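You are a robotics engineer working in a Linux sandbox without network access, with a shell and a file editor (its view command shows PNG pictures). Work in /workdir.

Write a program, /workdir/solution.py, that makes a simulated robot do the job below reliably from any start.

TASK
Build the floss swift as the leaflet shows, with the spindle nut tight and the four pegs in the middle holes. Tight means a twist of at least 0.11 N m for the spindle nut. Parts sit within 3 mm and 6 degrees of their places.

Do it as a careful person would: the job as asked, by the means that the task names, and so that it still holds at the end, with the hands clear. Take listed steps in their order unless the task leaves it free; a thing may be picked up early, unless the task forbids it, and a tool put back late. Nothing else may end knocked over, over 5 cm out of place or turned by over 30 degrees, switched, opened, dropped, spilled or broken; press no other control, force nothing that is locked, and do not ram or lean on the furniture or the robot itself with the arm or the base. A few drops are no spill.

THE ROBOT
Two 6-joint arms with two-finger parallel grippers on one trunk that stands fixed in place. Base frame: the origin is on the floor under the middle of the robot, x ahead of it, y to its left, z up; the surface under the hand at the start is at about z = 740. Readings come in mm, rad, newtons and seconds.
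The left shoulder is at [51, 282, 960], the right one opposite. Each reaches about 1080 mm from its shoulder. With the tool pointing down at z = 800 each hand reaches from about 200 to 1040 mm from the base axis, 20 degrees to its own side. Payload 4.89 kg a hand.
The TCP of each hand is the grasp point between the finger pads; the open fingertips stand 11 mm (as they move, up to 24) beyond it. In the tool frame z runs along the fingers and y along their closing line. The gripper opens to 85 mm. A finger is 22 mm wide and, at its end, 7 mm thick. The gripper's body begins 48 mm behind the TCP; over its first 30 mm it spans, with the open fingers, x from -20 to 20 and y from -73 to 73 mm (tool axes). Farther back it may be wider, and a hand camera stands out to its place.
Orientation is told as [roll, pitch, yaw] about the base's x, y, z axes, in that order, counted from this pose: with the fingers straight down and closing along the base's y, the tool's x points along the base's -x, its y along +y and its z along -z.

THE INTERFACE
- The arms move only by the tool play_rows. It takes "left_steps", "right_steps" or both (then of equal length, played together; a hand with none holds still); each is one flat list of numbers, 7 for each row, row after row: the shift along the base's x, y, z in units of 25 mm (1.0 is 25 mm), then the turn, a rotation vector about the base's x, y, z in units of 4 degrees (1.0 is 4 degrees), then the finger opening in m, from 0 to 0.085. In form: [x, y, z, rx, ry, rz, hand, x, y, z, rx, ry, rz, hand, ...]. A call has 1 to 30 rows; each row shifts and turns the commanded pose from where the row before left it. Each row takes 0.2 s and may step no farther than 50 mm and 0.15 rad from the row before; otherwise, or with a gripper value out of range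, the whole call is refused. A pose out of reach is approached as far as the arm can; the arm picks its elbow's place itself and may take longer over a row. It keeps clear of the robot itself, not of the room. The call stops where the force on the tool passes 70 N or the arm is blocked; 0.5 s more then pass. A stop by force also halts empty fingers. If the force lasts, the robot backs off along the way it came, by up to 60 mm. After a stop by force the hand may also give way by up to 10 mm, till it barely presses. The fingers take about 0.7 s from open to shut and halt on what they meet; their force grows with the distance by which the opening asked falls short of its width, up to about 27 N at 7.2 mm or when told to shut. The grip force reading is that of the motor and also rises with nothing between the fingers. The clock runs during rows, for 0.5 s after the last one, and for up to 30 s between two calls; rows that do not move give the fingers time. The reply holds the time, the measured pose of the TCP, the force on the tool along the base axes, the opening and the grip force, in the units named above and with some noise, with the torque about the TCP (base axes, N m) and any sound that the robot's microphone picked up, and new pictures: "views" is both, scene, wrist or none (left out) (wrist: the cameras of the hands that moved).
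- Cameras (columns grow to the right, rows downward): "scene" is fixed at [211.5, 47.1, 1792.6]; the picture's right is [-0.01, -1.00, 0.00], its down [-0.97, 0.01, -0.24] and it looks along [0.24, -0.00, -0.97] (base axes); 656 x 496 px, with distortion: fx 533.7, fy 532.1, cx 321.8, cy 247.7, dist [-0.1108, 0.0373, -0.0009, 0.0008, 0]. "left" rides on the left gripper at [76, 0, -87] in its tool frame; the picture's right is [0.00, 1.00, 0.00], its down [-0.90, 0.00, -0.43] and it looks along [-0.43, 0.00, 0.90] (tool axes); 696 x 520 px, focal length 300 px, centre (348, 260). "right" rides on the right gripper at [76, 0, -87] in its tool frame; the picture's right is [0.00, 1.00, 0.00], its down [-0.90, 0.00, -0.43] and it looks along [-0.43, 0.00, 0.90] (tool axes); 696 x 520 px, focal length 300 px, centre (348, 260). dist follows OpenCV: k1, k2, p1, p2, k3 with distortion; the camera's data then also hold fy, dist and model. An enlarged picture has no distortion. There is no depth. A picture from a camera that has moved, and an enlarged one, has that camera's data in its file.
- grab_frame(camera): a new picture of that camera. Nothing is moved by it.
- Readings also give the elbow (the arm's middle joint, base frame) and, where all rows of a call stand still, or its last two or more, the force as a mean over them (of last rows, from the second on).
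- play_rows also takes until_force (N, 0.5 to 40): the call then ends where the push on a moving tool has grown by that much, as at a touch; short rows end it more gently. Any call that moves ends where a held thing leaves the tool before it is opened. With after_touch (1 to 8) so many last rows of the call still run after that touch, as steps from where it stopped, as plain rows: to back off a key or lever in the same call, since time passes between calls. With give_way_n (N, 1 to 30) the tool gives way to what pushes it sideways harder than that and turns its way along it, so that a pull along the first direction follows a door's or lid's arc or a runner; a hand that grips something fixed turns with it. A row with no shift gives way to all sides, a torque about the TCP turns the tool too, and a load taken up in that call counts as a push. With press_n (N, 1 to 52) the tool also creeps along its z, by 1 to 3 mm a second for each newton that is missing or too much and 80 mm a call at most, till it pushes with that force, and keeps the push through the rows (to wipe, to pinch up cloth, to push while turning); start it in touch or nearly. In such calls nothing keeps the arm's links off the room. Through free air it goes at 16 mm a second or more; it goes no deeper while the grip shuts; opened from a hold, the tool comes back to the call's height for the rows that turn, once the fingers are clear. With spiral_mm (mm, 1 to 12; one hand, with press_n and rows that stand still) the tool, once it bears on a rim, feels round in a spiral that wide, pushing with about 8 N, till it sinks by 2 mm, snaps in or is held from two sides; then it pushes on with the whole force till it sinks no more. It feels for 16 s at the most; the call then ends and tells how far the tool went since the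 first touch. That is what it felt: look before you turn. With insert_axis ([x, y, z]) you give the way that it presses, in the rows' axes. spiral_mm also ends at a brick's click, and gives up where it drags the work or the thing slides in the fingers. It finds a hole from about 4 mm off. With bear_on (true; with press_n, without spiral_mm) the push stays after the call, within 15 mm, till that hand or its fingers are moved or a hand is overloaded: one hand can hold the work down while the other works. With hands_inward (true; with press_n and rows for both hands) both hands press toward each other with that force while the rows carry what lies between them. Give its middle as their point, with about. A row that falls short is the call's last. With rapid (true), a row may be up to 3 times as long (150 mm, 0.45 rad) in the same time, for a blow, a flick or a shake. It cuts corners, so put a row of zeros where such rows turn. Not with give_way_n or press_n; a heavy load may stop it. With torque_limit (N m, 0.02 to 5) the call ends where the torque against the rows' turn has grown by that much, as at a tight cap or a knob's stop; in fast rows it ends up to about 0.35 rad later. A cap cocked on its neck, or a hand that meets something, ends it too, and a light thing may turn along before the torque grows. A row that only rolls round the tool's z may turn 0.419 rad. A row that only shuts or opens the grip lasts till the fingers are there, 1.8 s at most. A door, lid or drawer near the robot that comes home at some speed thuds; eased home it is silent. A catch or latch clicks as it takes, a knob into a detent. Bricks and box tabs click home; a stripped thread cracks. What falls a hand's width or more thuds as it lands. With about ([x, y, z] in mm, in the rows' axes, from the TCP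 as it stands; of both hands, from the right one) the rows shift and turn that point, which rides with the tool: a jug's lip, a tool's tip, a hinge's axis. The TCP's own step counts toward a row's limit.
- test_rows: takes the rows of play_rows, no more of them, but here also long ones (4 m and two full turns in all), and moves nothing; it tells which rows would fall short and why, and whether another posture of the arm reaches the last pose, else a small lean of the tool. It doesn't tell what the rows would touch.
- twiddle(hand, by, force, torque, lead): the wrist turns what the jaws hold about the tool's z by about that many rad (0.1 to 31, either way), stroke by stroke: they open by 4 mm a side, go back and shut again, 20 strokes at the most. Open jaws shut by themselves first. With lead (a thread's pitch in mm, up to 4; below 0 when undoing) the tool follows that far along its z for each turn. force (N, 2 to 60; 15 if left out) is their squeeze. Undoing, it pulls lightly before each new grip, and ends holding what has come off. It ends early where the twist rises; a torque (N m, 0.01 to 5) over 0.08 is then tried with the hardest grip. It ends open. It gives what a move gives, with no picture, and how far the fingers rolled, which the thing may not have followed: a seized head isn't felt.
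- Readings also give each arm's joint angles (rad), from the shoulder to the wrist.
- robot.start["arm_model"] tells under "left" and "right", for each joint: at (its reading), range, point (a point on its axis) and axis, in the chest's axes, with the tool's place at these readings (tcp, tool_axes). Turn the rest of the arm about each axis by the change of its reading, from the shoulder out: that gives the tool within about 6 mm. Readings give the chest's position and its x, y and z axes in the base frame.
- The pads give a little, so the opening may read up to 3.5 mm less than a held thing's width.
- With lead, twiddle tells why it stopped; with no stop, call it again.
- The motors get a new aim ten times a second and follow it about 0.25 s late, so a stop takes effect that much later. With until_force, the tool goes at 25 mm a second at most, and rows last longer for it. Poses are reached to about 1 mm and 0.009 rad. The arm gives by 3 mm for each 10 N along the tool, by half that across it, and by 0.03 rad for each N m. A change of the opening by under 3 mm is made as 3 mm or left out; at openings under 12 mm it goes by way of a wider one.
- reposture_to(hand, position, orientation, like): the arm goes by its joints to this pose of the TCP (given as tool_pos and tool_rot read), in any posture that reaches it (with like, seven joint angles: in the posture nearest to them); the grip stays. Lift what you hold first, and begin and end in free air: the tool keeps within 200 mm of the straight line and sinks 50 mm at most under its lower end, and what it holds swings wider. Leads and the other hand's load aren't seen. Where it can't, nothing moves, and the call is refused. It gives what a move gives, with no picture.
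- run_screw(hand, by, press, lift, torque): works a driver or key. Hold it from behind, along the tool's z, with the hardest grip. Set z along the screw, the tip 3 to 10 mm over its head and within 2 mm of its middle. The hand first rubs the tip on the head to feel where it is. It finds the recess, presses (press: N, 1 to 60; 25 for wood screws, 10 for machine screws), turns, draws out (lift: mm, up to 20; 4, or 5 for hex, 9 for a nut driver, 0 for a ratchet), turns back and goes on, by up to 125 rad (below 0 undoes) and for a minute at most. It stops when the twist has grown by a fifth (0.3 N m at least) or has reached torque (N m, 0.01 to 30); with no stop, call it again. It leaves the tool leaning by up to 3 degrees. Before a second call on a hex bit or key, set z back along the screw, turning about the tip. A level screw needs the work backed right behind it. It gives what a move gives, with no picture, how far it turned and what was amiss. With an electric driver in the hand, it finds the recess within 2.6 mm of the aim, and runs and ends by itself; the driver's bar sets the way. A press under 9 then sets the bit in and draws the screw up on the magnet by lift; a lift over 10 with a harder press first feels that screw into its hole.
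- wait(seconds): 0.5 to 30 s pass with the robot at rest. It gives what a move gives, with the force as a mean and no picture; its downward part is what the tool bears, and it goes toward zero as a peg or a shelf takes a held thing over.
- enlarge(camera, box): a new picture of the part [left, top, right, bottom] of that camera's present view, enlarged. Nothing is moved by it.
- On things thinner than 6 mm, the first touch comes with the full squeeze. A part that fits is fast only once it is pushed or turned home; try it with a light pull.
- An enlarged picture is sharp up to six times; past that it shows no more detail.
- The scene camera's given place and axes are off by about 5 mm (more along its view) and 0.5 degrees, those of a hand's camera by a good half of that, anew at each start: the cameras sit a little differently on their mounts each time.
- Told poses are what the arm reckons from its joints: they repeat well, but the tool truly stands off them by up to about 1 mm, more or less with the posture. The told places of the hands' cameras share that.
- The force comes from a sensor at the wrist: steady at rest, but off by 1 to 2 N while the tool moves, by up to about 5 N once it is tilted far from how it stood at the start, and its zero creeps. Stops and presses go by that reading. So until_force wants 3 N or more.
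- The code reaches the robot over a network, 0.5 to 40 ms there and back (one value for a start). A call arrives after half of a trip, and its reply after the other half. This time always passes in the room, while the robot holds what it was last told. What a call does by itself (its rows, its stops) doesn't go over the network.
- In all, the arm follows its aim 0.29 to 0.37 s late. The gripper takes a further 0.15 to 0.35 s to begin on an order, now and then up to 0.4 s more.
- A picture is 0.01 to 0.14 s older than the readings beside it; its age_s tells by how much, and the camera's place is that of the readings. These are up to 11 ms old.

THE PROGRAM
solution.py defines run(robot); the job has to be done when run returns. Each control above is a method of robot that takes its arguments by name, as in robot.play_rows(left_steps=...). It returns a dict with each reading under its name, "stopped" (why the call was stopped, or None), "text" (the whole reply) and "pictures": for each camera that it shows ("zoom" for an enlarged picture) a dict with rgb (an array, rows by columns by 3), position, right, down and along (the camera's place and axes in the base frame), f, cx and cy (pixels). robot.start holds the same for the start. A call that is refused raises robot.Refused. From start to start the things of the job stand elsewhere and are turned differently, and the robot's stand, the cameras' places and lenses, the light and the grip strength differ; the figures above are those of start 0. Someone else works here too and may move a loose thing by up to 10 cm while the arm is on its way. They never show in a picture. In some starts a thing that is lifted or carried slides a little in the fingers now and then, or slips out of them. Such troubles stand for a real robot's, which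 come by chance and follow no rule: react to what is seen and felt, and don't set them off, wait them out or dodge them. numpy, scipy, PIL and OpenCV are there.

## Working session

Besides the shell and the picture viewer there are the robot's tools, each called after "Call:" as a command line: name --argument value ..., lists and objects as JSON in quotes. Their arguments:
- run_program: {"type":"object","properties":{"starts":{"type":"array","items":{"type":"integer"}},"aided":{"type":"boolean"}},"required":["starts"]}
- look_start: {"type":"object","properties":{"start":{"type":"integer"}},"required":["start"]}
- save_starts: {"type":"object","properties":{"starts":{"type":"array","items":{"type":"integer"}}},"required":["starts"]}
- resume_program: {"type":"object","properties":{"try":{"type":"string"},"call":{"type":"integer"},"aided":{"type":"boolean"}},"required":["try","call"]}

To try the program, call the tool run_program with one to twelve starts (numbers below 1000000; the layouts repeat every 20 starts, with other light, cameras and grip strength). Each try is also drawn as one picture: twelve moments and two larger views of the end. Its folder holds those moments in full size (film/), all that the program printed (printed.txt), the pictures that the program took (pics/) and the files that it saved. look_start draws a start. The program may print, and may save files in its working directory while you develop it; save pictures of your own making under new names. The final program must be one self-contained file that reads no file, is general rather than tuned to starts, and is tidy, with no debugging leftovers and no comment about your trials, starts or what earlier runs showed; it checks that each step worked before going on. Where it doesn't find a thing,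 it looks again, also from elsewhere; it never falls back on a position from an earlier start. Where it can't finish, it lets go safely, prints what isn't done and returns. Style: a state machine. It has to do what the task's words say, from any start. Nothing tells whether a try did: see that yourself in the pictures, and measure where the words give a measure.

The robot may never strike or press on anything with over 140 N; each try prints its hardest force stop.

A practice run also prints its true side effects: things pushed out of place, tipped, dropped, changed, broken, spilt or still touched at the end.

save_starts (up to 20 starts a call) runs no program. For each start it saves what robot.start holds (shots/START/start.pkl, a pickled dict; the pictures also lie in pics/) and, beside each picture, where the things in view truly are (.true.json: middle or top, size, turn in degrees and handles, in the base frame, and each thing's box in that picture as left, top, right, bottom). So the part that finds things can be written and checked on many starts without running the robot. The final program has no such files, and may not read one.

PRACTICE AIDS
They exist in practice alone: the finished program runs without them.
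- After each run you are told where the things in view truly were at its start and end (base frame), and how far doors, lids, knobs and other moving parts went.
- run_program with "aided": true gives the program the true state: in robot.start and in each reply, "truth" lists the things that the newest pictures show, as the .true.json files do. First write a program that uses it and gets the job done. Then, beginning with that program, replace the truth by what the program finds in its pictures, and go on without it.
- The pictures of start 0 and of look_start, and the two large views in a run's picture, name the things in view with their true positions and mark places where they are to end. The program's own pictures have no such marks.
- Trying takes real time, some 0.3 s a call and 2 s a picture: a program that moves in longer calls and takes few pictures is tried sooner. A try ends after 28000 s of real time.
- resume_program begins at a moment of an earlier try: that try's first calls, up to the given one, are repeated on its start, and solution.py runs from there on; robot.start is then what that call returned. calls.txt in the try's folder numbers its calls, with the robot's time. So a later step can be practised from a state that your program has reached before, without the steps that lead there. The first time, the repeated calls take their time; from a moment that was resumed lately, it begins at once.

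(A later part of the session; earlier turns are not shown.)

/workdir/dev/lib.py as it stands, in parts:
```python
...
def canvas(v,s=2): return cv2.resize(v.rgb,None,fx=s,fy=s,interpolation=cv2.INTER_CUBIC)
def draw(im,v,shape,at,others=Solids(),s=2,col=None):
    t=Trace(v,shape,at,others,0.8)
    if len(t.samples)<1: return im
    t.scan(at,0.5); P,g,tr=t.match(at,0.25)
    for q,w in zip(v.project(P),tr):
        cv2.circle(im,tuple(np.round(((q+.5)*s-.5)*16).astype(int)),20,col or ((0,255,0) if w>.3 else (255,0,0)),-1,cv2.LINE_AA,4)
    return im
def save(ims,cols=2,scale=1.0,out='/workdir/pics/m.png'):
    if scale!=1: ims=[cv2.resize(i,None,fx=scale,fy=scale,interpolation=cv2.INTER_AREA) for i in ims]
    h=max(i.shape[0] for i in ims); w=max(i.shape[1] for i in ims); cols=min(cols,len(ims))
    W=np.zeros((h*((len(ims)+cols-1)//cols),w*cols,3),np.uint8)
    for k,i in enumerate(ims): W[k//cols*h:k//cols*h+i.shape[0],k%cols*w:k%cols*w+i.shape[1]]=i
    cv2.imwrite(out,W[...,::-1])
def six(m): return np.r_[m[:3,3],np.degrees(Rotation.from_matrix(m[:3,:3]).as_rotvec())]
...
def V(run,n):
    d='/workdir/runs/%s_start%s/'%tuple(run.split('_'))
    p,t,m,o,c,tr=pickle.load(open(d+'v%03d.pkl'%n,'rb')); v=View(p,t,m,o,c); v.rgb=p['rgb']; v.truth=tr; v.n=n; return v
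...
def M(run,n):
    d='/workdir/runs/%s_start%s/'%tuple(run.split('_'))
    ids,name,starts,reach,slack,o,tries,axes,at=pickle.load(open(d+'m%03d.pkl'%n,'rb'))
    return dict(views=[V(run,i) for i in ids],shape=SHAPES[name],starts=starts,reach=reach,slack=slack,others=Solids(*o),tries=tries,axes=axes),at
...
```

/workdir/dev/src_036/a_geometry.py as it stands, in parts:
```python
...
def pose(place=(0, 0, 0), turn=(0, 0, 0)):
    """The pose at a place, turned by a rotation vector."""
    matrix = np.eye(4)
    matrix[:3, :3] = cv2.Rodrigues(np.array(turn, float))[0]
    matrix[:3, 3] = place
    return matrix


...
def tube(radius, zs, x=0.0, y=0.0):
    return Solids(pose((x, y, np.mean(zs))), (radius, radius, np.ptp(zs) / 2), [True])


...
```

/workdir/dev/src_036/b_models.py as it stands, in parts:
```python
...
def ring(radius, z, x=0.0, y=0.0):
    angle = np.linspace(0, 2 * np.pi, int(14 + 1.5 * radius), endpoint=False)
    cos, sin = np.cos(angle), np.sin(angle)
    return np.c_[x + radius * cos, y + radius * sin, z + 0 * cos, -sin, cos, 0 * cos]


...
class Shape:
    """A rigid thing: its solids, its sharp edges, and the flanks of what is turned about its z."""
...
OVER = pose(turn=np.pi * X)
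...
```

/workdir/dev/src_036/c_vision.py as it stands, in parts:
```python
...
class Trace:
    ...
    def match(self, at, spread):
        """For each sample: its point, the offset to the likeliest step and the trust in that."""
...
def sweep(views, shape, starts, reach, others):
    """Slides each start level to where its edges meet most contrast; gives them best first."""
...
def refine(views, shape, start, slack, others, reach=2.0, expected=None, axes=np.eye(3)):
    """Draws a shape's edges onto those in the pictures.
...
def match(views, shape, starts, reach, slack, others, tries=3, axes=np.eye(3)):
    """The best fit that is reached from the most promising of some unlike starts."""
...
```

```bash
cd /workdir; sed -n 401,700p src/g_*.py; cat dev/hook.py dev/x_slip.py dev/lib.py dev/off.py dev/res.py dev/mk.sh
```

```text
        self.travel(hand, raised(choice.tool, 25))
        hand.feel(choice.tool, 3.0)
        part = hand.held
        hand.let_go(choice.opening)
        self.loose.append(part)
        self.withdraw(hand)
        return self.setback(f'the {part.shape.name} sat badly in the fingers and was put down')

    # States: fitting a part

    def plan_placing(self):
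        """Chooses how the load goes to its seat; gives whether there is a way."""
        hand, step = self.hand, self.step
        seat, radial = self.seat(step), None
        if step.shape is PEG:
            if solids_of(self.loose).clearance(carry(seat, PEG.points)) < 0:
                return False
            radial, depth = unit((seat[:3, 3] - self.foot.place) * (1, 1, 0)), PEG_STEM
        else:
            depth = self.foot.place[2] + TIP - seat[2, 3] + step.shape.height / 2
        for short in {NUT: [THREAD - 0.5], PEG: [0.3]}.get(step.shape, [0.7, 1.7, 3.0]):
            choices = placings(hand, raised(seat, short), hand.opening, radial)
            self.choice, self.depth = best_choice(hand, choices, self.obstacles()), depth - short
            if self.choice:
                return True
        return False

    def entry(self):
        """The hole or the spindle's tip that the next part goes onto."""
        if self.step.shape is PEG:
            return carry(self.seat(self.step), -25.5 * Z)
        return carry(self.foot.at, TIP * Z)

    def align(self):
        """Carries the load close to its seat, measures the two in one picture and lines them up."""
        hand, step = self.hand, self.step
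        if not self.plan_placing():
            return self.set_down
        marks = self.entry() + ring(5.0, 0)[:, :3]
        self.travel(hand, viewpoint(hand, raised(self.choice.tool, self.depth + 12), marks, self.obstacles()))
        held = hand.held
        core = held.points[norm((held.points - held.place)[:, :2], axis=1) < 45]
        views = [hand.look(np.r_[core, self.entry() + ring(22.0, 0)[:, :3]]), hand.look()]
        if not self.refit_load(views[0]):
            return self.set_down
        if step.base == FOOT:
            self.refit_swift(views)
        else:
            self.refit_arm(step.base, views)
        if not self.plan_placing():
            return self.set_down
        hand.reckon()
        over = raised(self.choice.tool, self.depth + 4)
        hand.move(raised(over, max(4, hand.aim[2, 3] - over[2, 3])), over, pace=12.0)
        hand.steady(over, self.entry() + 4 * Z)
        return self.insert_peg if step.shape is PEG else self.thread

    def thread(self):
        """Lowers the load over the spindle, trying a little to the sides where it catches."""
        hand, step, goal = self.hand, self.step, self.choice.tool
        self.last_left = Thing(step.shape, raised(self.seat(step), THREAD * (step.shape is NUT)))
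        for count in range(1, 9):
            left = hand.feel(goal)
            if 1.8 < left < 7 and self.refit_load(hand.look(hand.held.points)):
                left = min(left, hand.held.place[2] - self.last_left.place[2] - 0.7)
            if left <= 1.8:
                return self.start_nut if step.shape is NUT else self.release
            aside = 0.5 * np.sqrt(count) * level(2.4 * count)
            hand.move(raised(hand.aim, 2), nudged(goal, aside + (hand.tool[2, 3] - goal[2, 3] + 2) * Z))
        raise Setback('the part did not go down the spindle')

    def sight_peg(self):
        """Sees where the held peg's tip is from the mouth of its hole, and how far that is pushed down."""
        hand, arm, hole = self.hand, self.built[self.step.base], self.entry()
        views = [hand.look(np.r_[hand.held.points, hole + ring(30.0, 0)[:, :3]]), hand.look()]
        if not self.refit_load(views[0]):
            raise Setback('the peg is not to be seen in the fingers')
        down = unit(np.cross(Z, hole - arm.place))
        starts = [nudged(arm.at, turn=tilt * DEGREE * down) for tilt in (0, 2, 4, -2)]
        mouth = carry(self.fit(arm, views, starts, 2.0, (1, 1, 1, 1, 3, 2)) @ inverse(arm.at), hole)
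        return carry(hand.held.at, PEG_TIP) - mouth, hole[2] - mouth[2]

    def insert_peg(self):
        """Lowers the peg bit by bit, and past the mouth of its hole only where it will not catch.

        One that catches on the inner side tips the arm, and the jolt can throw other pegs out.
        """
        hand = self.hand
        outward = unit((self.entry() - self.foot.place) * (1, 1, 0))
        window = np.array([outward / 0.15, np.cross(Z, outward) / 0.7])
        for _ in range(40):
            off, dip = self.sight_peg()
            depth, miss = -off[2], off * (1, 1, 0) - PEG_BIAS * outward
            has_caught = dip > (0.6 if 1.5 < depth < 2.6 else 0.9)
            if depth < -1.5 and dip > 2:
                raise Setback('the arm does not lie level')
            if depth > PEG_STEM - 1.2 and not has_caught:
                return self.release
            if has_caught and depth > -1.5:
                hand.move(raised(hand.aim, dip + (depth + 2.5 if depth < 4 else 0.5)), pace=1.6)
                continue
            if depth < 1.7 and np.abs(window @ miss).max() > 1:
                over = nudged(hand.tool, (depth + 3) * Z - miss)
                tip = carry(over @ hand.load.at, PEG_TIP)
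                hand.move(raised(hand.aim, max(depth + 3, 0)), pace=2.5)
                hand.steady(over, tip, window)
                depth = over[2, 3] - hand.tool[2, 3] - 3
            stage = next(stage for stage in PEG_STAGES if stage > depth + 0.7)
            hand.move(raised(hand.aim, depth - stage), pace=1.6)
        raise Setback('the peg does not go into its hole')

    def release(self):
        """Lets go of the part and sees that it sits in its place."""
        hand, step = self.hand, self.step
        hand.let_go(hand.opening + 13)
        points = Thing(step.shape, self.seat(step)).points
        self.withdraw(hand, max(points[:, 2].max(), self.foot.place[2] + TIP) + 15)
        if not self.confirm(step, [hand.look(points)]):
            raise Setback(f'the {step.name} is not seated')
        self.doubted, self.last_left, self.shoves = [], None, 0
        return self.survey if self.step in (PEG_STEPS[0], None) else self.choose

    # States: the nut

    def start_nut(self):
        """Gives the nut its first part of a turn, as it is held."""
        hand = self.hand
        hand.load, self.run_down = None, 0.0
        hand.move(raised(hand.aim, -3))
        self.turn_nut(min(hand.roll(hand.aim) + ROLL_LIMIT, 2.0), 0.13)
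        hand.move(raised(hand.aim, 3))
        return self.screw

    def regrip_nut(self):
        """Takes the nut anew, with the wrist wound back."""
        hand = self.hand
        nut = self.last_left = Thing(NUT, raised(self.seat(self.step), max(THREAD - self.run_down, 0)))
        hand.let_go(NUT.width + 13)
        grasp = attitude(nut.place + (fingertip(NUT.width) - 2.5) * Z, yaw_of(hand.aim))
        if hand.aim[2, 3] > grasp[2, 3] + 15:
            self.travel(hand, raised(grasp, 15))
        hand.move(grasp, pace=5.0)
        self.wind(ROLL_LIMIT - hand.roll(hand.aim), 0, 0.41)
        hand.set_fingers(0)
        if abs(hand.opening - NUT.width) > 3:
            raise Setback('the nut is no longer on the spindle')

    def turn_nut(self, angle, spin, **limits):
        """Turns the gripped nut further down; gives False if a limit ended that."""
        hand = self.hand
        before = hand.roll(hand.tool)
        is_free = self.wind(-angle, angle / (2 * np.pi), spin, **limits)
        self.run_down += (before - hand.roll(hand.tool)) / (2 * np.pi)
        return is_free

    def screw(self):
        """Runs the nut down, stroke by stroke, until it is close to the spindle's shoulder."""
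        hand, is_free = self.hand, True
        while is_free and self.run_down < THREAD - 0.25:
            self.regrip_nut()
            hand.move(raised(hand.aim, -BEARING))
            is_free = self.turn_nut(min(2 * np.pi * (THREAD - 0.15 - self.run_down), 2 * ROLL_LIMIT), 0.41,
                                    torque_limit=0.12)
            hand.move(raised(hand.aim, BEARING * is_free))
        return self.tighten

    def twist_nut(self):
        """Turns the nut on in small steps until it is tight or the pads slip; gives the twist reached."""
        hand = self.hand
        self.regrip_nut()
        hand.rest()
        idle, twists, reached = hand.torque[2], [0], 0
        hand.move(raised(hand.aim, -BEARING))
        while reached < TIGHT and sum(twist > SNUG for twist in twists) < 8 and hand.roll(hand.aim) > -ROLL_LIMIT:
            self.turn_nut(0.07, 0.07)
            twists.append(hand.torque[2] - idle)
            reached = max(reached, np.mean(twists[-2:]))
        hand.move(raised(hand.aim, BEARING - 1))
        return reached

    def tighten(self):
        """Twists the nut tight; where weak pads keep slipping, a smaller margin has to do."""
        needs = list(TIGHT_ENOUGH)
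        while needs and self.run_down < THREAD + 3:
            reached = self.twist_nut()
            if reached > SNUG and reached > needs.pop(0):
                return self.release
        raise Setback('the nut does not come tight')

    # States: finishing

    def true_up(self):
        """Turns the arms until they stand over the feet."""
        self.use(self.hand)
        hand, arms, turn = self.hand, [self.built[LOWER], self.built[UPPER]], -self.askew
        hand.grip = ARM.width + 22
        self.travel(hand, attitude(self.foot.place + (15, 55 * hand.side, 195), 0))
        self.refit_arm(LOWER, [hand.look()])
        holds = [hold for arm in arms for hold in bar_holds(arm, (105, 52))]
        choice = best_choice(hand, grasps(holds), self.obstacles(*arms), solids_of(arms))
        if not choice:
            self.hand = self.idle_hand
            raise Setback('there is no room for the fingers at the arms')
        self.take_hold(choice)
        self.wind(turn, 0, 0.03)
        hand.let_go(choice.opening)
        self.shift(LOWER, nudged(self.built[LOWER].at, turn=turn * Z))
        return self.setback('the arms had to be turned to stand over the feet')

    def finish(self):
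        for hand in (self.left, self.right):
            self.park(hand)
        print('The floss swift is built.')

    def get_free(self):
        """Opens the fingers unless they carry a load, and takes the hand up."""
        hand = self.hand
        hand.rest()
        if hand.grip == 0 and not (hand.load and hand.opening > 8):
            hand.let_go(hand.opening + 13)
        self.withdraw(hand)

    def recover(self):
        """Gets the working hand free, to look at everything again."""
        if not self.board:
            return self.locate
        self.get_free()
        return self.survey

    def give_up(self):
        """Tells what is left, puts down what is held and gets out of the way."""
        print('Not done:', ', '.join(step.name for step in STEPS if step.name not in self.built) or 'the last look')
        if self.board:
            self.get_free()
            if self.hand.load:
                self.set_down()
            self.park(self.hand)


def run(robot):
    Builder(robot).run()


# ---- development logging
import pickle as _pk, time as _tm, traceback as _tb
_S = dict(n=0, t=0.0, truth=[], views=0)
_NAMES = {'feet':'cross foot','spindle foot':'spindle foot','cross foot':'cross foot','arm':'swift arm','hub':'wooden hub','washer':'nylon washer','spindle nut':'spindle nut','peg':'swift peg'}
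def _log(*a):
    with open('log.txt', 'a') as f: print(*a, file=f)
def _f(v, n=1): return '[' + ' '.join('%.*f' % (n, x) for x in v) + ']'
class _Robot:
    def __init__(s, r): s.r = r; s.start = r.start; s.Refused = r.Refused
    def __getattr__(s, name):
        def call(**k):
            r = getattr(s.r, name)(**k); _S['n'] += 1; _S['t'] = r.get('time_s', _S['t'])
            if 'truth' in r and r.get('pictures'): _S['truth'] = r['truth']
            if name == 'play_rows':
                h = 'left' if 'left_steps' in k else 'right'
                heard = [l for l in r['text'].split('\n') if l.startswith('heard')]
                _log('   c%d t%.1f %s n%d' % (_S['n'], _S['t'], h[0], len(k[h + '_steps']) // 7), _f(r[h + '_tool_pos']), _f(np.degrees(r[h + '_tool_rot'])), 'F', _f(r[h + '_wrist_force']), 'Tz %.2f' % r[h + '_wrist_torque'][2], 'o', r[h + '_opening'], 'g', r[h + '_grip_force'], *[a for a in k if 'steps' not in a], 'STOP ' + (r['stopped'][11:17] if 'asked' in r['stopped'] else r['stopped'][:90]) if r['stopped'] else '', *heard)
            if name == 'test_rows' and 'every row' not in r['text']: _log('   test', r['text'][:200].replace('\n', ' '))
            return r
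        return call
_play = Hand.play
def _pl(self, poses, **k):
    r = _play(self, poses, **k)
    if poses and r: _log('        e', _f(self.tool[:3, 3] - poses[-1][:3, 3]), _f(np.degrees(turn_between(poses[-1], self.tool))))
    return r
Hand.play = _pl
_view_init = View.__init__
def _vi(self, picture, tool, mount, opening, cast=(0, 0, 0)):
    _view_init(self, picture, tool, mount, opening, cast); self.n = _S['n']
    _pk.dump((picture, tool, mount, opening, cast, _S['truth']), open('v%03d.pkl' % _S['n'], 'wb'))
View.__init__ = _vi
_match = match
def match(views, shape, starts, reach, slack, others, tries=3, axes=np.eye(3)):
    t = _tm.process_time(); fit = _match(views, shape, starts, reach, slack, others, tries, axes)
    if _S.get('quiet'): return fit
    _S['m'] = _S.get('m', 0) + 1
    _pk.dump(([v.n for v in views], shape.name, starts, reach, slack, (others.poses, others.halves, others.rounds), tries, axes, fit.at), open('m%03d.pkl' % _S['m'], 'wb'))
    T = [np.array(x['centre']) - (33 * Z if shape is SPINDLE_FOOT else 0) for x in _S['truth'] if x['name'] == _NAMES.get(shape.name)]
    e = 'err ' + _f(min((fit.at[:3, 3] - c for c in T), key=norm)) if T else ''
    _log('      m%d' % _S['m'], shape.name, 'v', [v.n for v in views], 'merit %.2f seen %d' % (fit.merit, fit.seen), _f(fit.at[:3, 3]), 'tilt', _f(np.degrees(swing(np.copysign(Z, fit.at[2, 2]), fit.at[:3, 2]))[:2]), 'up' if fit.at[2, 2] > 0 else 'dn', 'yaw %.1f' % np.degrees(heading(fit.at)), 'd', _f(fit.at[:3, 3] - starts[0][:3, 3]), e, '%.2fs' % (_tm.process_time() - t))
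    return fit
_search = search
def search(views, wanted, known, area):
    _S['quiet'] = 1; t = _tm.process_time(); found = _search(views, wanted, known, area); _S['quiet'] = 0
    _log('      search v', [v.n for v in views], len(wanted), '%.1fs' % (_tm.process_time() - t), *['%s%s%d' % (x.shape.name[:9], _f(x.place, 0), np.degrees(np.arccos(np.clip(x.at[2, 2], -1, 1)))) for x in found])
    return found
_best = best_choice
def best_choice(hand, choices, obstacles, thing=Solids()):
    t = _tm.process_time(); c = _best(hand, choices, obstacles, thing)
    _log('      choice', c and ('cost %.1f room %.1f' % (c.cost, room_for(hand, c, obstacles, thing)), _f(c.tool[:3, 3]), 'yaw %d pitch %d open %d' % (np.degrees(yaw_of(c.tool)), np.degrees(np.arcsin(c.tool[2, 0])), c.opening)), '%.2fs' % (_tm.process_time() - t))
    return c
def _state(name):
    f = getattr(Builder, name)
    def g(self):
        _log('%s (%s) c%d t%.0f wall %.0f' % (name.upper(), self.step and self.step.name, _S['n'], _S['t'], _tm.time() - _S['w']))
        try: _pk.dump(dict(board=self.board and self.board.at, built={k: v.at for k, v in self.built.items()}, loose=[(x.shape.name, x.at) for x in self.loose], room=vars(self.room), area=vars(getattr(self, 'area', TABLE)), hand=self.hand.name, hands={h.name: (h.aim, h.grip, h.mount, h.cast, h.load and (h.load.shape.name, h.load.at)) for h in (self.left, self.right)}, state=name, more={k: getattr(self, k) for k in ('depth', 'run_down', 'idle_torque') if hasattr(self, k)}, choice=self.choice and tuple(self.choice), thing=self.loose.index(self.thing) if self.thing in self.loose else None), open('s%03d_%s.pkl' % (_S['n'], name), 'wb'))
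        except Exception as e: _log('no dump', e)
        try: return f(self)
        finally: pass
    setattr(Builder, name, g)
for _n in 'locate survey choose approach pick shove align thread insert_peg release set_down start_nut screw tighten true_up inspect finish recover give_up turn_over resume_nut'.split():
    if hasattr(Builder, _n): _state(_n)
_sp = Builder.sight_peg
def _sight(self):
    off, dip = _sp(self); out = unit((self.entry() - self.foot.place) * (1, 1, 0))
    _log('      sight r %.2f t %.2f depth %.1f dip %.1f' % (off @ out, off @ np.cross(Z, out), -off[2], dip)); return off, dip
Builder.sight_peg = _sight
_sb = Builder.setback
def _setback(self, reason):
    _log('SETBACK', reason); return _sb(self, reason)
Builder.setback = _setback
def run(robot):
    _S['w'] = _tm.time()
    try: Builder(_Robot(robot)).run()
    except Exception:
        _log(_tb.format_exc()); raise
    _log('END t%.0f wall %.0f' % (_S['t'], _tm.time() - _S['w']))
import os as _os
_rng = np.random.default_rng(int.from_bytes(_os.urandom(4), 'little'))
_P = {'cross foot': .6, 'hub': .35, 'lower washer': .35, 'lower arm': .7, 'upper arm': .7, 'upper washer': .4, 'spindle nut': .5}
_done = set()
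_travel = Builder.travel
def _tr(self, hand, goal):
    import sys
    name = self.step and self.step.name
    if hand.load and sys._getframe(1).f_code.co_name == 'align' and name not in _done:
        _done.add(name)
        if _rng.random() < _P.get(name, .35):
            poses = [hand.aim]
            for g in route(hand, goal, self.obstacles()):
                if not np.allclose(g, poses[-1], atol=1e-3): poses += hand.path(poses[-1], g, CARRYING) + [g]
            poses = poses[1:31]
            k = int(_rng.integers(3, max(4, min(len(poses) + 1, 19))))
            rows = hand.rows(poses[:k]); key = list(rows)[0]; r = np.array(rows[key]).reshape(-1, 7)
            r[-3:, 6] = min(0.085, (hand.opening + 12) / 1000)
            reply = hand.robot.play_rows(**{key: r.ravel().tolist()}); hand.note(reply); hand.reckon()
            _log('TESTDROP', name, k, len(poses), _f(hand.held.place, 0))
            hand.set_fingers(0)
            raise Setback('test drop %d/%d' % (k, len(poses)))
    _travel(self, hand, goal)
Builder.travel = _tr
PATIENCE = 8
import sys,glob,pickle,time,json,os
import numpy as np, cv2
np.set_printoptions(precision=2,suppress=True,linewidth=200)
src=''.join(open(f).read() for f in sorted(glob.glob('/workdir/src/[a-z]_*.py')))
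open('/workdir/dev/sol.py','w').write(src)
sys.path.insert(0,'/workdir/dev')
import sol
from sol import *
R0=np.diag([-1.,1,-1,1])
def toolpose(s,h):
    m=np.eye(4); m[:3,:3]=Rotation.from_euler('xyz',s[h+'_tool_rot']).as_matrix(); m=m@R0; m[:3,3]=s[h+'_tool_pos']; return m
def load(f):
    D=pickle.load(open(f,'rb')); s=D['state']; p=list(D['reply']['pictures'].values())[0]
    h=min(('left','right'),key=lambda h:abs(np.linalg.norm(np.array(p['position'])-s[h+'_tool_pos'])-115))
    return p,toolpose(s,h),s[h+'_opening'],h,D['reply'].get('truth')
def one(pat): return sorted(glob.glob(pat))[0]
def view_of(f,mounts=None):
    p,t,o,h,tr=load(f); v=View(p,t,mounts[h] if mounts else CAMERA_MOUNT,o); v.rgb=p['rgb']; v.h=h; v.truth=tr; return v
def canvas(v,s=2): return cv2.resize(v.rgb,None,fx=s,fy=s,interpolation=cv2.INTER_CUBIC)
def draw(im,v,shape,at,others=Solids(),s=2,col=None):
    t=Trace(v,shape,at,others,0.8)
    if len(t.samples)<1: return im
    t.scan(at,0.5); P,g,tr=t.match(at,0.25)
    for q,w in zip(v.project(P),tr):
        cv2.circle(im,tuple(np.round(((q+.5)*s-.5)*16).astype(int)),20,col or ((0,255,0) if w>.3 else (255,0,0)),-1,cv2.LINE_AA,4)
    return im
def save(ims,cols=2,scale=1.0,out='/workdir/pics/m.png'):
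    if scale!=1: ims=[cv2.resize(i,None,fx=scale,fy=scale,interpolation=cv2.INTER_AREA) for i in ims]
    h=max(i.shape[0] for i in ims); w=max(i.shape[1] for i in ims); cols=min(cols,len(ims))
    W=np.zeros((h*((len(ims)+cols-1)//cols),w*cols,3),np.uint8)
    for k,i in enumerate(ims): W[k//cols*h:k//cols*h+i.shape[0],k%cols*w:k%cols*w+i.shape[1]]=i
    cv2.imwrite(out,W[...,::-1])
def six(m): return np.r_[m[:3,3],np.degrees(Rotation.from_matrix(m[:3,:3]).as_rotvec())]
RUNS=sorted(glob.glob('/workdir/runs/01[34]_start1*'))
def V(run,n):
    d='/workdir/runs/%s_start%s/'%tuple(run.split('_'))
    p,t,m,o,c,tr=pickle.load(open(d+'v%03d.pkl'%n,'rb')); v=View(p,t,m,o,c); v.rgb=p['rgb']; v.truth=tr; v.n=n; return v
SHAPES={s.name:s for s in vars(sol).values() if isinstance(s,Shape)}
def M(run,n):
    d='/workdir/runs/%s_start%s/'%tuple(run.split('_'))
    ids,name,starts,reach,slack,o,tries,axes,at=pickle.load(open(d+'m%03d.pkl'%n,'rb'))
    return dict(views=[V(run,i) for i in ids],shape=SHAPES[name],starts=starts,reach=reach,slack=slack,others=Solids(*o),tries=tries,axes=axes),at
def show(run,n,s=1):
    k,at=M(run,n); return [draw(canvas(v,s),v,k['shape'],at,k['others'],s) for v in k['views']]
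from lib import *
class Stub:
    class Refused(Exception): pass
    start={f'{h}_{k}':v for h in('left','right') for k,v in dict(tool_pos=[0,0,0],tool_rot=[0,0,0],opening=85,wrist_force=[0,0,0],wrist_torque=[0,0,0]).items()}
    def test_rows(s,**k): return {'text':'every row is in reach'}
def builder(run,call,state='*'):
    d='/workdir/runs/%s_start%s/'%tuple(run.split('_'))
    D=pickle.load(open(sorted(glob.glob(d+'s%03d_%s.pkl'%(call,state)))[0],'rb'))
    b=Builder(Stub()); b.board=Thing(BOARD,D['board'])
    shapes={s.name:s.shape for s in STEPS}; shapes[FOOT]=SPINDLE_FOOT
    b.built={k:Thing(shapes[k],v) for k,v in D['built'].items()}
    b.loose=[Thing(SHAPES[n],at) for n,at in D['loose']]
    b.room=Solids(**D['room']); b.area=Solids(**D['area'])
    for h in (b.left,b.right):
        h.aim,h.grip,h.mount,h.cast,l=D['hands'][h.name]; h.load=l and Thing(SHAPES[l[0]],l[1]); h.tool=h.aim; h.opening=h.load.shape.width if l else h.grip
    b.hand=getattr(b,D['hand'])
    if D.get('thing') is not None: b.thing=b.loose[D['thing']]
    return b
def tr(v,name): return [(x['centre'],[x[k] for k in x if 'turn' in k or 'yaw' in k]) for x in v.truth if x['name']==name]
#!/usr/bin/env python
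# res.py RUN_START CALL [extra.py] [state] : builds a solution.py that goes on from a dumped state
import sys,glob,base64,subprocess
run,call=sys.argv[1],int(sys.argv[2])
d='/workdir/runs/%s_start%s/'%tuple(run.split('_'))
fs=sorted(glob.glob(d+'s%03d_%s.pkl'%(call,sys.argv[4] if len(sys.argv)>4 else '*')),key=lambda f:'choose' not in f)
print(fs[0])
code='''
import base64 as _b64
_D = _pk.loads(_b64.b64decode(%r))
_SH = {s.name: s for s in list(globals().values()) if isinstance(s, Shape)}
def _load(robot):
    r = _Robot(robot); _S['n'] = %d; _S['w'] = _tm.time()
    start = dict(robot.start); start['pictures'] = {}
    for h in ('left', 'right'):
        g = r.grab_frame(camera=h); start['pictures'][h] = g['pictures'][h]
        for k in g:
            if k not in start: start[k] = g[k]
    r.start = start
    b = Builder(r); D = _D
    b.board = Thing(BOARD, D['board'])
    shapes = {s.name: s.shape for s in STEPS}; shapes[FOOT] = SPINDLE_FOOT
    b.built = {k: Thing(shapes[k], v) for k, v in D['built'].items()}
    b.loose = [Thing(_SH[n], at) for n, at in D['loose']]
    b.room = Solids(**D['room']); b.area = Solids(**D['area'])
    for h in (b.left, b.right):
        h.aim, h.grip, h.mount, h.cast, l = D['hands'][h.name]
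        h.load = l and Thing(_SH[l[0]], l[1])
    b.hand = getattr(b, D['hand'])
    for k, v in D.get('more', {}).items(): setattr(b, k, v)
    if D.get('choice'): b.choice = Choice(*D['choice'])
    if D.get('thing') is not None: b.thing = b.loose[D['thing']]
    return b
def _go(b):
    b.locate, first = (lambda: getattr(b, _D['state'])), b.locate
    b.run()
def run(robot):
    try: _go(_load(robot))
    except Exception:
        _log(_tb.format_exc()); raise
    _log('END t%%.0f wall %%.0f' %% (_S['t'], _tm.time() - _S['w']))
'''%(base64.b64encode(open(fs[0],'rb').read()).decode(),call)
if len(sys.argv)>3 and sys.argv[3]!='-': code+=open('/workdir/dev/'+sys.argv[3]).read()
open('/workdir/dev/_res.py','w').write(code)
subprocess.run(['/workdir/dev/mk.sh','_res.py'])
#!/bin/bash
cd /workdir; cat src/[a-z]_*.py > solution.py; if [ "$1" != clean ]; then cat dev/hook.py >> solution.py; [ -n "$1" ] && cat dev/$1 >> solution.py; fi; python -c "import solution" && wc -l solution.py
```

```bash
cd /workdir; cat dev/ed.py dev/lg.py; python dev/lg.py 040_213 235 300 | cut -c1-190
```

```text
def sub(f,a,b):
    f='/workdir/'+f; s=open(f).read(); assert s.count(a)==1,(f,a,s.count(a)); open(f,'w').write(s.replace(a,b))
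def between(f,a,b,new):
    f='/workdir/'+f; s=open(f).read(); assert s.count(a)==1,(f,a,s.count(a)); i=s.index(a); j=s.index(b,i) if b else len(s); open(f,'w').write(s[:i]+new+s[j:])
#!/usr/bin/env python
# lg.py run_start from to  : compact log between call numbers
import sys,re,glob
f=sorted(glob.glob('/workdir/runs/%s*/log.txt'%sys.argv[1]) if '_' not in sys.argv[1] else ['/workdir/runs/%s_start%s/log.txt'%tuple(sys.argv[1].split('_'))])[0]
a=int(sys.argv[2]) if len(sys.argv)>2 else 0; b=int(sys.argv[3]) if len(sys.argv)>3 else 1e9
t=open(f).read().replace('\n        e',' e'); c=0
for l in t.split('\n'):
    m=re.search(r'\bc(\d+) ',l)
    if m: c=int(m.group(1))
    if a<=c<=b:
        l=re.sub(r' +',' ',l).replace('until_force','uf').replace('[0.0 0.0 0.0]','[]').replace('-0.0','0').replace('.0 ',' ').replace('.0]',']')
        print(l[:230])
 c235 t325 r n4 [464.6 -200.3 1039.7] [-0.2 0 0.2] F [-0.4 0.3 -0.1] Tz 0.00 o 84.6 g 0.1 e [-0.1 -0.2 -0.3] [-0.2 0 0.2]
 c236 t326.4 l n4 [463.6 300.4 1040.2] [-0.1 0.1 0] F [-1 0.4 0.3] Tz 01 o 85 g 0.1 e [-1.1 0.5 0.2] [-0.1 0.1 0]
 search v [237, 238] 1 0.2s spindle n[339 -256 754]12
CHOOSE (spindle nut) c238 t326 wall 440
 c239 t328.9 l n7 [313.3 479.2 1040.2] [-0.1 0 0.1] F [-0.9 1.1 0.9] Tz 02 o 85 g 0 e [-1.4 -0.7 0.2] [-0.1 0 0.1]
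APPROACH (spindle nut) c239 t329 wall 442
 c240 t330.8 r n6 [377.9 -211.2 861.5] [-0.2 0 -0.3] F [-0.1 -0.1 -0.1] Tz 0.01 o 48 g 0 e [-0.7 -0.2 0.1] [-0.2 0 -0.3]
 m46 spindle nut v [241] merit 0.71 seen 56 [339.9 -254.4 755.4] tilt [-2.2 -0.2] up yaw 0.3 d [1.3 1.6 1] err [0.9 -0.4 -0.6] 0.16s
 choice ('cost 0 room 5.0', '[339.9 -254.4 775.8]', 'yaw 0 pitch 0 open 47') 0.10s
 c243 t332.4 r n3 [339.3 -254.5 814.4] [-0.2 0 -0.3] F [0.3 0.5 0.7] Tz 0.00 o 48 g 0 e [-0.6 -0.1 0.6] [-0.2 0 -0.3]
 m47 spindle nut v [241, 244] merit 0.80 seen 113 [339.7 -254.2 755.9] tilt [-0.9 0.1] up yaw 0.3 d [-0.2 0.3 0.5] err [0.7 -0.2 -0.1] 0.30s
 choice ('cost 0 room 5.0', '[339.7 -254.1 776.3]', 'yaw 0 pitch 0 open 47') 0.11s
PICK (spindle nut) c245 t332 wall 447
 c246 t334.4 r n4 [339.5 -254.5 802.3] [0.3 -0.2 0.2] F [0.5 0.1 0.5] Tz 0.01 o 48 g 0.1 e [-0.2 -0.4 0] [0.3 -0.2 0.2]
 c247 t336.9 r n9 [339.9 -254.1 775.9] [0.3 -0.2 0.2] F [0.6 -0.5 0] Tz 0.02 o 48 g 0 uf e [0.2 0 -0.3] [0.3 -0.2 0.2]
 c248 t338.4 r n1 [339.9 -254.1 776] [0.3 -0.2 0.2] F [0.3 -0.4 0.2] Tz 0.01 o 25.4 g 42.3 e [0.2 0 -0.2] [0.3 -0.2 0.2]
 c249 t340.1 r n5 [340 -254.1 800.7] [0.3 -0.2 0.2] F [0.3 0 -0.6] Tz 01 o 25.4 g 42 e [0.3 0 -0.5] [0.3 -0.2 0.2]
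ALIGN (spindle nut) c249 t340 wall 456
 choice ('cost 0 room 5.0', '[400 49.9 857.2]', 'yaw 0 pitch 0 open 38') 0.02s
 c251 t343.4 r n13 [373.5 -118.9 866.7] [0.3 -0.4 0.1] F [0.2 -0.1 0.2] Tz 0.00 o 37.1 g 0 
TESTDROP spindle nut 13 24 [373 -119 847]
 c252 t344.9 r n1 [373.4 -119 866.7] [0.8 -0.6 0.1] F [0.2 -0.3 -0.3] Tz 0.00 o 0 g 31.6 e [-0.1 -0.1 0] [0.5 -0.2 0]
SETBACK test drop 13/24
RECOVER (spindle nut) c252 t345 wall 465
 c254 t347.2 r n1 [373.4 -119 866.6] [0.8 -0.6 0.1] F [0 -0.1 -0.4] Tz 0.00 o 12.9 g 0.1 e [-0.1 -0.1 -0.1] [0.5 -0.2 0]
 c255 t348.7 r n4 [373.2 -119.1 919.3] [0.8 -0.6 0.1] F [0 0 -0.5] Tz 0.00 o 12.9 g 0.1 e [-0.2 -0.1 0.1] []
SURVEY (spindle nut) c255 t349 wall 468
 c256 t350.8 r n4 [359.5 -169.9 1020.1] [-0.1 0.1 0.2] F [0.4 0.2 -0.4] Tz 0.00 o 85 g 0.1 e [-0.2 0.2 0.1] [-0.1 0.1 0.2]
 c257 t352.7 l n6 [358.3 269.8 1020] [0 0.1 0] F [-1.1 0.5 0.1] Tz 02 o 85 g 0.1 e [-1.4 -0.1 0] [0 0.1 0]
 m48 arm v [258, 259] merit 0.86 seen 519 [400.3 50 810] tilt [0 0] up yaw 90.1 d [0.6 -0.3 -0.6] err [0.3 0 0] 0.38s
 m49 feet v [258, 259] merit 0.78 seen 454 [400 50.3 758.2] tilt [0 0.1] up yaw 90 d [-0.3 0.3 0.1] err [0 0.3 0.2] 0.29s
 search v [258, 259] 5 1.0s spindle n[313 -254 756]15 peg[306 -145 793]0 peg[366 -145 790]0 peg[427 -145 790]1 peg[488 -144 790]2
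CHOOSE (spindle nut) c259 t353 wall 474
 c260 t356.4 l n6 [313.5 479.7 1040.1] [-0.1 0 0] F [-1.1 0.9 -0.1] Tz 0.01 o 85 g 0.1 e [-1.2 -0.2 0.1] [-0.1 0 0]
APPROACH (spindle nut) c260 t356 wall 477
 c261 t358.2 r n5 [352.9 -208.6 862.7] [-0.1 0.2 0.2] F [-0.3 0.2 0.2] Tz 0.01 o 47.2 g 0 e [-0.3 0.2 -0.1] [-0.1 0.2 0.2]
 m50 spindle nut v [262] merit 0.54 seen 48 [313 -254.1 751] tilt [-1.1 -1.9] up yaw -1 d [-0.2 -0.3 -4.7] err [1 -0.1 -5] 0.14s
 choice ('cost 1.9 room 5.0', '[312.9 -254 773.4]', 'yaw -29 pitch 0 open 47') 0.28s
 c265 t360.8 r n7 [312.7 -253.6 811] [-0.3 0.3 -29.7] F [0 0.2 0] Tz 0.01 o 47.2 g 0 e [-0.2 0.4 -0.4] [-0.1 0.4 0.3]
 m51 spindle nut v [262, 266] merit 0.61 seen 113 [312.6 -253.8 752] tilt [-0.4 0] up yaw -0.9 d [-0.4 0.2 0.9] err [0.6 0.2 -4] 0.27s
 choice ('cost 1.8 room 5.0', '[312.6 -253.8 774.3]', 'yaw -29 pitch 0 open 47') 0.25s
PICK (spindle nut) c267 t361 wall 483
 c268 t363.3 r n6 [312.1 -254.7 800.5] [0.1 -0.2 -30.1] F [0.2 -0.2 -0.2] Tz 0.01 o 47.2 g 0.1 e [-0.5 -0.9 0.2] [0 -0.3 -0.1]
 c269 t365.8 r n9 [312.8 -253.9 774.6] [0.1 -0.2 -30.1] F [0.1 -0.1 0.1] Tz 0.01 o 47.2 g 0 uf e [0.2 -0.1 0.4] [0 -0.3 -0.1]
 c270 t367.3 r n1 [312.7 -253.9 774.6] [0.1 -0.2 -30.1] F [0.1 -0.6 -0.3] Tz 0.00 o 25.4 g 41.7 e [0.1 -0.1 0.4] [0 -0.3 -0.1]
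 c271 t368.9 r n5 [312.1 -253.9 799.4] [0.1 -0.2 -30.1] F [0.1 -0.1 -0.8] Tz 0.00 o 25.4 g 41.7 e [-0.5 -0.1 0.2] [0 -0.3 -0.1]
ALIGN (spindle nut) c271 t369 wall 492
 choice ('cost 0.3 room 5.0', '[400.2 50 859.3]', 'yaw -14 pitch 0 open 38') 0.02s
 c273 t374.5 r n24 [415.2 46.4 874.4] [0.5 0 -14.6] F [0.1 0 -0.6] Tz 0.00 o 25.4 g 42.3 e [-0.5 0.3 -0.4] [0 0 -0.4]
 m52 spindle nut v [274] merit 0.52 seen 47 [415.7 46.4 851.3] tilt [0 -0.4] up yaw 14.6 d [0.7 -0.2 -0.5] err [0.7 -0.6 -4.7] 0.07s
 m53 arm v [274, 275] merit 0.95 seen 344 [400.8 50.1 810] tilt [0.1 0] up yaw 90.1 d [0.8 -0.2 -0.1] err [0.8 0.1 0] 0.20s
 m54 feet v [274, 275] merit 0.77 seen 222 [400.7 50.2 757.9] tilt [0 0.1] up yaw 90 d [-0.1 0.1 -0.1] err [0.7 0.2 -0.1] 0.16s
 choice ('cost 0.1 room 5.0', '[400.4 50.2 859.5]', 'yaw -14 pitch 0 open 38') 0.02s
 c277 t376.7 r n5 [400.2 50 866.9] [0.6 0.5 -14] F [0.2 -0.3 -0.8] Tz 0.00 o 25.4 g 41.8 e [-0.2 -0.2 -0.1] [0.2 0.1 0.3]
 c278 t377.8 r n2 [400.7 50 866.8] [0.6 0.5 -14] F [-0.2 0 -0.3] Tz 0.00 o 25.4 g 41.8 e [0 -0.2 -0.3] [0.2 0.1 0.3]
THREAD (spindle nut) c278 t378 wall 508
 c279 t379.1 r n3 [401 50 859.9] [0.6 0.4 -14] F [-0.1 0.1 -0.1] Tz 0.02 o 25.4 g 42.1 uf e [0.3 -0.2 0.1] [0.2 0 0.3]
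START_NUT (spindle nut) c279 t379 wall 510
 c280 t380.1 r n2 [400.7 50.1 857.6] [0.6 0.5 -14] F [0.4 0 0] Tz 0.02 o 25.4 g 41.5 e [0 -0.1 0.8] [0.2 0.1 0.3]
 c281 t383.6 r n14 [400.7 49.6 856.9] [0.5 0.5 -116.4] F [-0.3 -0.2 -0.5] Tz 0.01 o 25.4 g 42 e [0 -0.6 0.4] [0.1 -0.1 0.2]
 c282 t384.7 r n2 [400.7 49.8 860.2] [0.5 0.6 -116.3] F [-0.1 -0.2 -0.6] Tz 0.00 o 25.4 g 41.6 e [0 -0.4 0.7] [0.1 -0.2 0.3]
SCREW (spindle nut) c282 t385 wall 523
 c283 t385.8 r n1 [400.8 49.8 860.2] [0.5 0.6 -116.3] F [-0.1 -0.2 -0.1] Tz 0.00 o 37.8 g 0 e [0.1 -0.4 0.7] [0.1 -0.2 0.3]
 c284 t386.8 r n2 [401.2 50.6 858.2] [0 0 -116.3] F [-0.3 -0.3 0] Tz 0.01 o 37.8 g 0.1 e [0.4 0.4 0.2] []
 c285 t390.3 r n14 [401.3 50.6 858.4] [0.2 -0.1 -161.4] F [0.2 -0.3 -0.2] Tz 0.01 o 37.8 g 0 e [0.6 0.5 0.4] [-0.3 0 0.1]
 c286 t391.8 r n1 [401.2 50.9 858.7] [0.2 -0.1 -161.3] F [0.3 0 1.6] Tz 0.01 o 13.7 g 41.8 e [0.5 0.8 0.7] [-0.3 0 0.2]
SETBACK the nut is no longer on the spindle
RECOVER (spindle nut) c286 t392 wall 532
 c288 t394.1 r n1 [401.3 50.7 857.8] [0.2 -0.1 -161.3] F [0.6 -0.1 -0.2] Tz 0.02 o 26.9 g 0.1 e [0.6 0.6 -0.2] [-0.3 0 0.2]
 c289 t395.8 r n5 [401.1 50.3 919.1] [0.2 -0.1 -161.4] F [0 0.2 -0.6] Tz 0.01 o 26.9 g 0.1 e [-0.2 -0.4 0] [0 0 -0.1]
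SURVEY (spindle nut) c289 t396 wall 540
 c290 t401.9 r n27 [358.9 -170.6 1020.4] [-0.2 -0.2 -0.2] F [0.4 0.3 -0.2] Tz 0.01 o 85 g 0 e [-0.8 -0.5 0.4] [-0.2 -0.2 -0.2]
 c291 t403.8 l n6 [358 269.7 1019.8] [0 0.1 0.1] F [-1.2 1.1 1.2] Tz 0.00 o 85 g 0 e [-1.7 -0.2 -0.2] [0 0.1 0.1]
 m55 arm v [292, 293] merit 0.87 seen 512 [400.7 49.9 809.6] tilt [0 0] up yaw 90 d [0 -0.3 -0.3] err [0.7 -0.1 -0.4] 0.41s
 m56 feet v [292, 293] merit 0.79 seen 384 [400.5 50.2 757.9] tilt [0 0.1] up yaw 90.1 d [-0.2 0.3 0.2] err [0.5 0.2 -0.1] 0.31s
 search v [292, 293] 4 0.8s peg[306 -145 794]0 peg[366 -145 791]0 peg[486 -145 791]1 peg[426 -145 791]0
CHOOSE (spindle nut) c293 t404 wall 548
 c294 t407.3 l n6 [313.4 479.3 1040.5] [-0.1 0 0] F [-1.4 0.1 -0.2] Tz 0.00 o 85 g 0 e [-1.3 -0.6 0.5] [-0.1 0 0]
APPROACH (spindle nut) c294 t407 wall 551
 c295 t409.6 r n8 [439.7 94.8 893.7] [-0.2 -0.1 -0.1] F [-0.1 -0.3 0.1] Tz 0.01 o 47.2 g 0.2 e [-1.1 -0.4 0.1] [-0.2 -0.1 -0.1]
 m57 spindle nut v [296] merit 0.57 seen 56 [400.4 50.1 827.8] tilt [0.3 0.7] up yaw 90 d [-0.4 -0.1 -8.8] err [0.4 0.1 -3.2] 0.48s
SCREW (spindle nut) c296 t410 wall 554
TIGHTEN (spindle nut) c296 t410 wall 554
 c297 t411.4 r n1 [439.9 94.6 893.9] [-0.2 -0.1 -0.1] F [0.1 -0.3 0.1] Tz 0.01 o 38.2 g 0 e [-0.9 -0.6 0.3] [-0.2 -0.1 -0.1]
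 c298 t412.7 r n3 [401.5 50.5 867.8] [-0.1 -0.2 -0.1] F [0.2 0 0] Tz 0.01 o 38.2 g 0 e [0.9 0.3 0.6] [-0.1 -0.2 0]
 c299 t414.4 r n5 [400.9 50.2 851.6] [-0.2 -0.1 -0.1] F [0.3 0.1 0.1] Tz 0.02 o 38.2 g 0.1 e [0.3 0 -0.6] [-0.2 -0.1 0]
 c300 t416.9 r n9 [400.9 50.2 851.5] [0.2 0.1 -161.6] F [0.1 0 -0.2] Tz 0.00 o 38.2 g 0.2 e [0.5 0 -0.7] [-0.1 -0.2 -0.1]
```

```bash
cd /workdir/dev; cat > t.py <<'E'
from lib import *
ims=[]
for run,ns in (('040_213',(241,244,262,266,274,296)),):
    for n in ns:
        v=V(run,n); ims.append(canvas(v,1))
save(ims,3,0.8)
E
python t.py
```

```text
(no output)
```

View /workdir/pics/m.png

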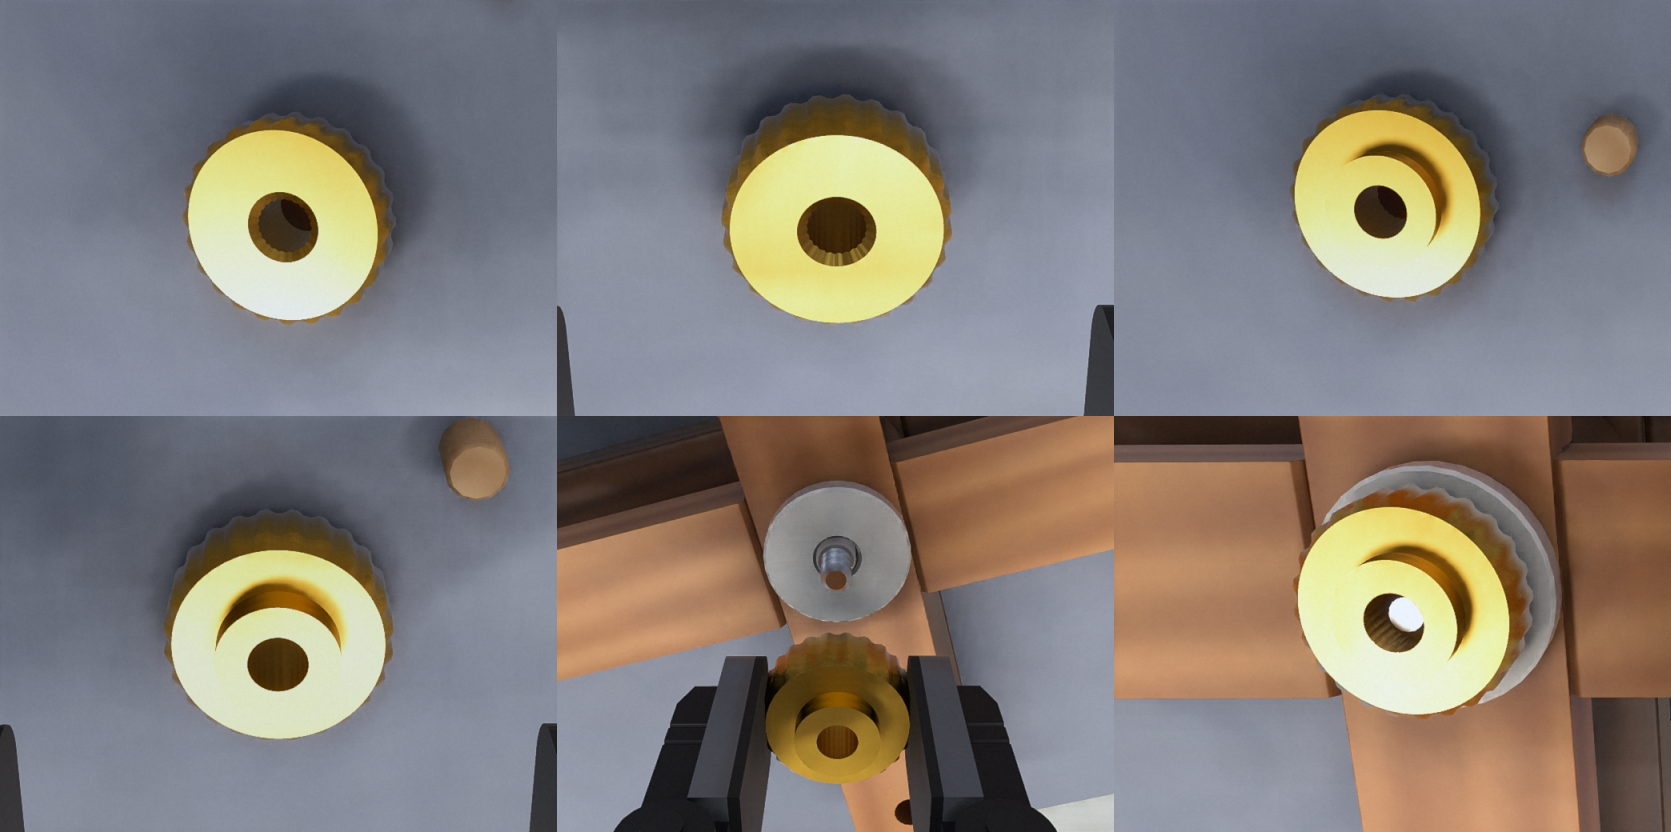

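```bash
cd /workdir; rm -rf dev/src_040; cp -r src dev/src_040; cd dev; cat > t.py <<'E'
from lib import *
def mk(bore,r7,ring_under):
    head, collar = ((12.8, -3), (12.8, 6)), ((7, -7), (7, -3))
    solids = tube(12.7, (-2.3, 6.2)) + tube(12.05, (-3, 7)) + tube(7, (-7, -3))
    edges = [ring(12.05, 7), ring(4.42, 7), ring(ring_under, -3), ring(7, -7), ring(bore, -7)]
    return Shape('spindle nut', 'brass', solids, edges, [head, collar], 25.4)
N=mk(3.35,7,12.05)
for run,ms in (('040_213',(46,47,50,51,57)),):
  for m in ms:
    k,at=M(run,m)
    print(m,six(at),tr(k['views'][0],'spindle nut'))
    k['shape']=N
    for up in (1,-1):
        kk=dict(k); kk['starts']=[s for s in k['starts'] if s[2,2]*up>0.8]
        if not kk['starts']: print('none'); continue
        f=match(**kk); print('  ',up,len(kk['starts']),'%.2f'%f.merit,six(f.at), sorted({round(s[2,3],1) for s in kk['starts']}))
E
python t.py
```

```text
Traceback (most recent call last):
  File "/workdir/dev/t.py", line 11, in <module>
    print(m,six(at),tr(k['views'][0],'spindle nut'))
                    ^^
NameError: name 'tr' is not defined. Did you mean: 'str'?
```

```bash
cd /workdir/dev; sed -i 's/from lib import/from off import/' t.py; python t.py
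```

```text
46 [ 339.88 -254.45  755.42   -2.22   -0.23    0.28] [([339.0, -254.0, 756.0], [-142.0])]
   1 14 0.72 [ 339.43 -254.    756.57   -0.88    1.53   -0.15] [np.float64(747.4), np.float64(751.4), np.float64(754.4), np.float64(756.0), np.float64(757.4), np.float64(758.0), np.float64(758.1), np.float64(761.4)]
   -1 1 0.40 [ 340.4  -255.27  756.2   177.21    0.53    2.6 ] [np.float64(756.0)]
47 [ 339.72 -254.18  755.91   -0.94    0.06    0.27] [([339.0, -254.0, 756.0], [-142.0])]
   1 14 0.83 [ 339.69 -254.19  755.92   -1.03    0.28    0.27] [np.float64(748.4), np.float64(752.4), np.float64(755.4), np.float64(756.0), np.float64(758.0), np.float64(758.1), np.float64(758.4), np.float64(762.4)]
   -1 1 0.46 [ 339.71 -254.1   759.88  179.43    0.02   -0.29] [np.float64(756.0)]
50 [ 312.97 -254.06  751.03   -1.08   -1.95   -0.99] [([312.0, -254.0, 756.0], [69.0])]
   1 14 0.53 [ 312.94 -254.    751.15   -0.82   -1.89   -1.  ] [np.float64(748.8), np.float64(752.8), np.float64(755.8), np.float64(756.0), np.float64(758.0), np.float64(758.1), np.float64(758.8), np.float64(762.8)]
   -1 1 0.35 [ 312.25 -252.81  746.79  179.02    0.55    4.04] [np.float64(756.0)]
51 [ 312.57 -253.83  751.97   -0.44    0.01   -0.88] [([312.0, -254.0, 756.0], [69.0])]
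   1 14 0.58 [ 312.41 -253.79  752.18   -0.5     0.65   -0.97] [np.float64(744.0), np.float64(748.0), np.float64(751.0), np.float64(754.0), np.float64(756.0), np.float64(758.0), np.float64(758.1)]
   -1 1 0.36 [ 312.15 -253.71  755.67  165.13   -0.7    17.06] [np.float64(756.0)]
57 [400.36  50.13 827.76   0.75   0.29  89.95] [([400.0, 50.0, 831.0], [-13.0])]
   1 122 0.54 [400.1   50.53 828.6    2.    -0.28  89.95] [np.float64(770.0), np.float64(772.0), np.float64(772.1), np.float64(773.0), np.float64(774.0), np.float64(774.1), np.float64(775.0), np.float64(775.1), np.float64(776.0), np.float64(776.1), np.float64(777.0), np.float64(777.1), np.float64(826.0), np.float64(827.0), np.float64(828.0), np.float64(828.1), np.float64(829.0), np.float64(829.1), np.float64(829.6), np.float64(830.0), np.float64(831.0), np.float64(831.1), np.float64(832.0), np.float64(832.1), np.float64(833.0), np.float64(833.1), np.float64(833.6), np.float64(836.0), np.float64(836.6), np.float64(837.0), np.float64(838.0), np.float64(838.1), np.float64(839.0), np.float64(839.1), np.float64(839.6), np.float64(841.0), np.float64(841.1), np.float64(843.6)]
   -1 13 0.00 [418.01  28.68 770.   180.     0.     0.  ] [np.float64(770.0), np.float64(772.0), np.float64(773.0), np.float64(774.0), np.float64(775.0), np.float64(826.0), np.float64(827.0), np.float64(829.0), np.float64(830.0), np.float64(831.0), np.float64(836.0), np.float64(837.0), np.float64(839.0)]
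```

```bash
cd /workdir/dev; cat > t.py <<'E'
from off import *
def mk(bore,r7,ring_under):
    head, collar = ((12.8, -3), (12.8, 6)), ((7, -7), (7, -3))
    solids = tube(12.7, (-2.3, 6.2)) + tube(12.05, (-3, 7)) + tube(7, (-7, -3))
    edges = [ring(12.05, 7), ring(4.42, 7), ring(ring_under, -3), ring(7, -7), ring(bore, -7)]
    return Shape('spindle nut', 'brass', solids, edges, [head, collar], 25.4)
N=mk(3.35,7,12.05)
k,at=M('040_213',51)
k['shape']=N
st=pose((312.5,-253.9,756))@OVER
f=refine(k['views'],N,st,(5,5,5,6,6,3),k['others'],1.0)
print(f.merit,f.quality,f.seen,six(f.at))
ims=[draw(canvas(v,1),v,N,f.at,k['others'],1) for v in k['views']]
r,g=sweep(k['views'],N,[s for s in k['starts'] if s[2,2]<-.9],10.0,k['others']); print(six(r[0]),g)
ims+=[draw(canvas(v,1),v,N,r[0],k['others'],1) for v in k['views']]
save(ims,2,1)
E
python t.py
```

```text
0.746340073591669 0.8290631277070493 135.33229912256812 [ 312.51 -253.78  756.06  179.66   -0.     -0.25]
[ 310.65 -251.47  756.    180.      0.      0.  ] 1.4285714285714286
```

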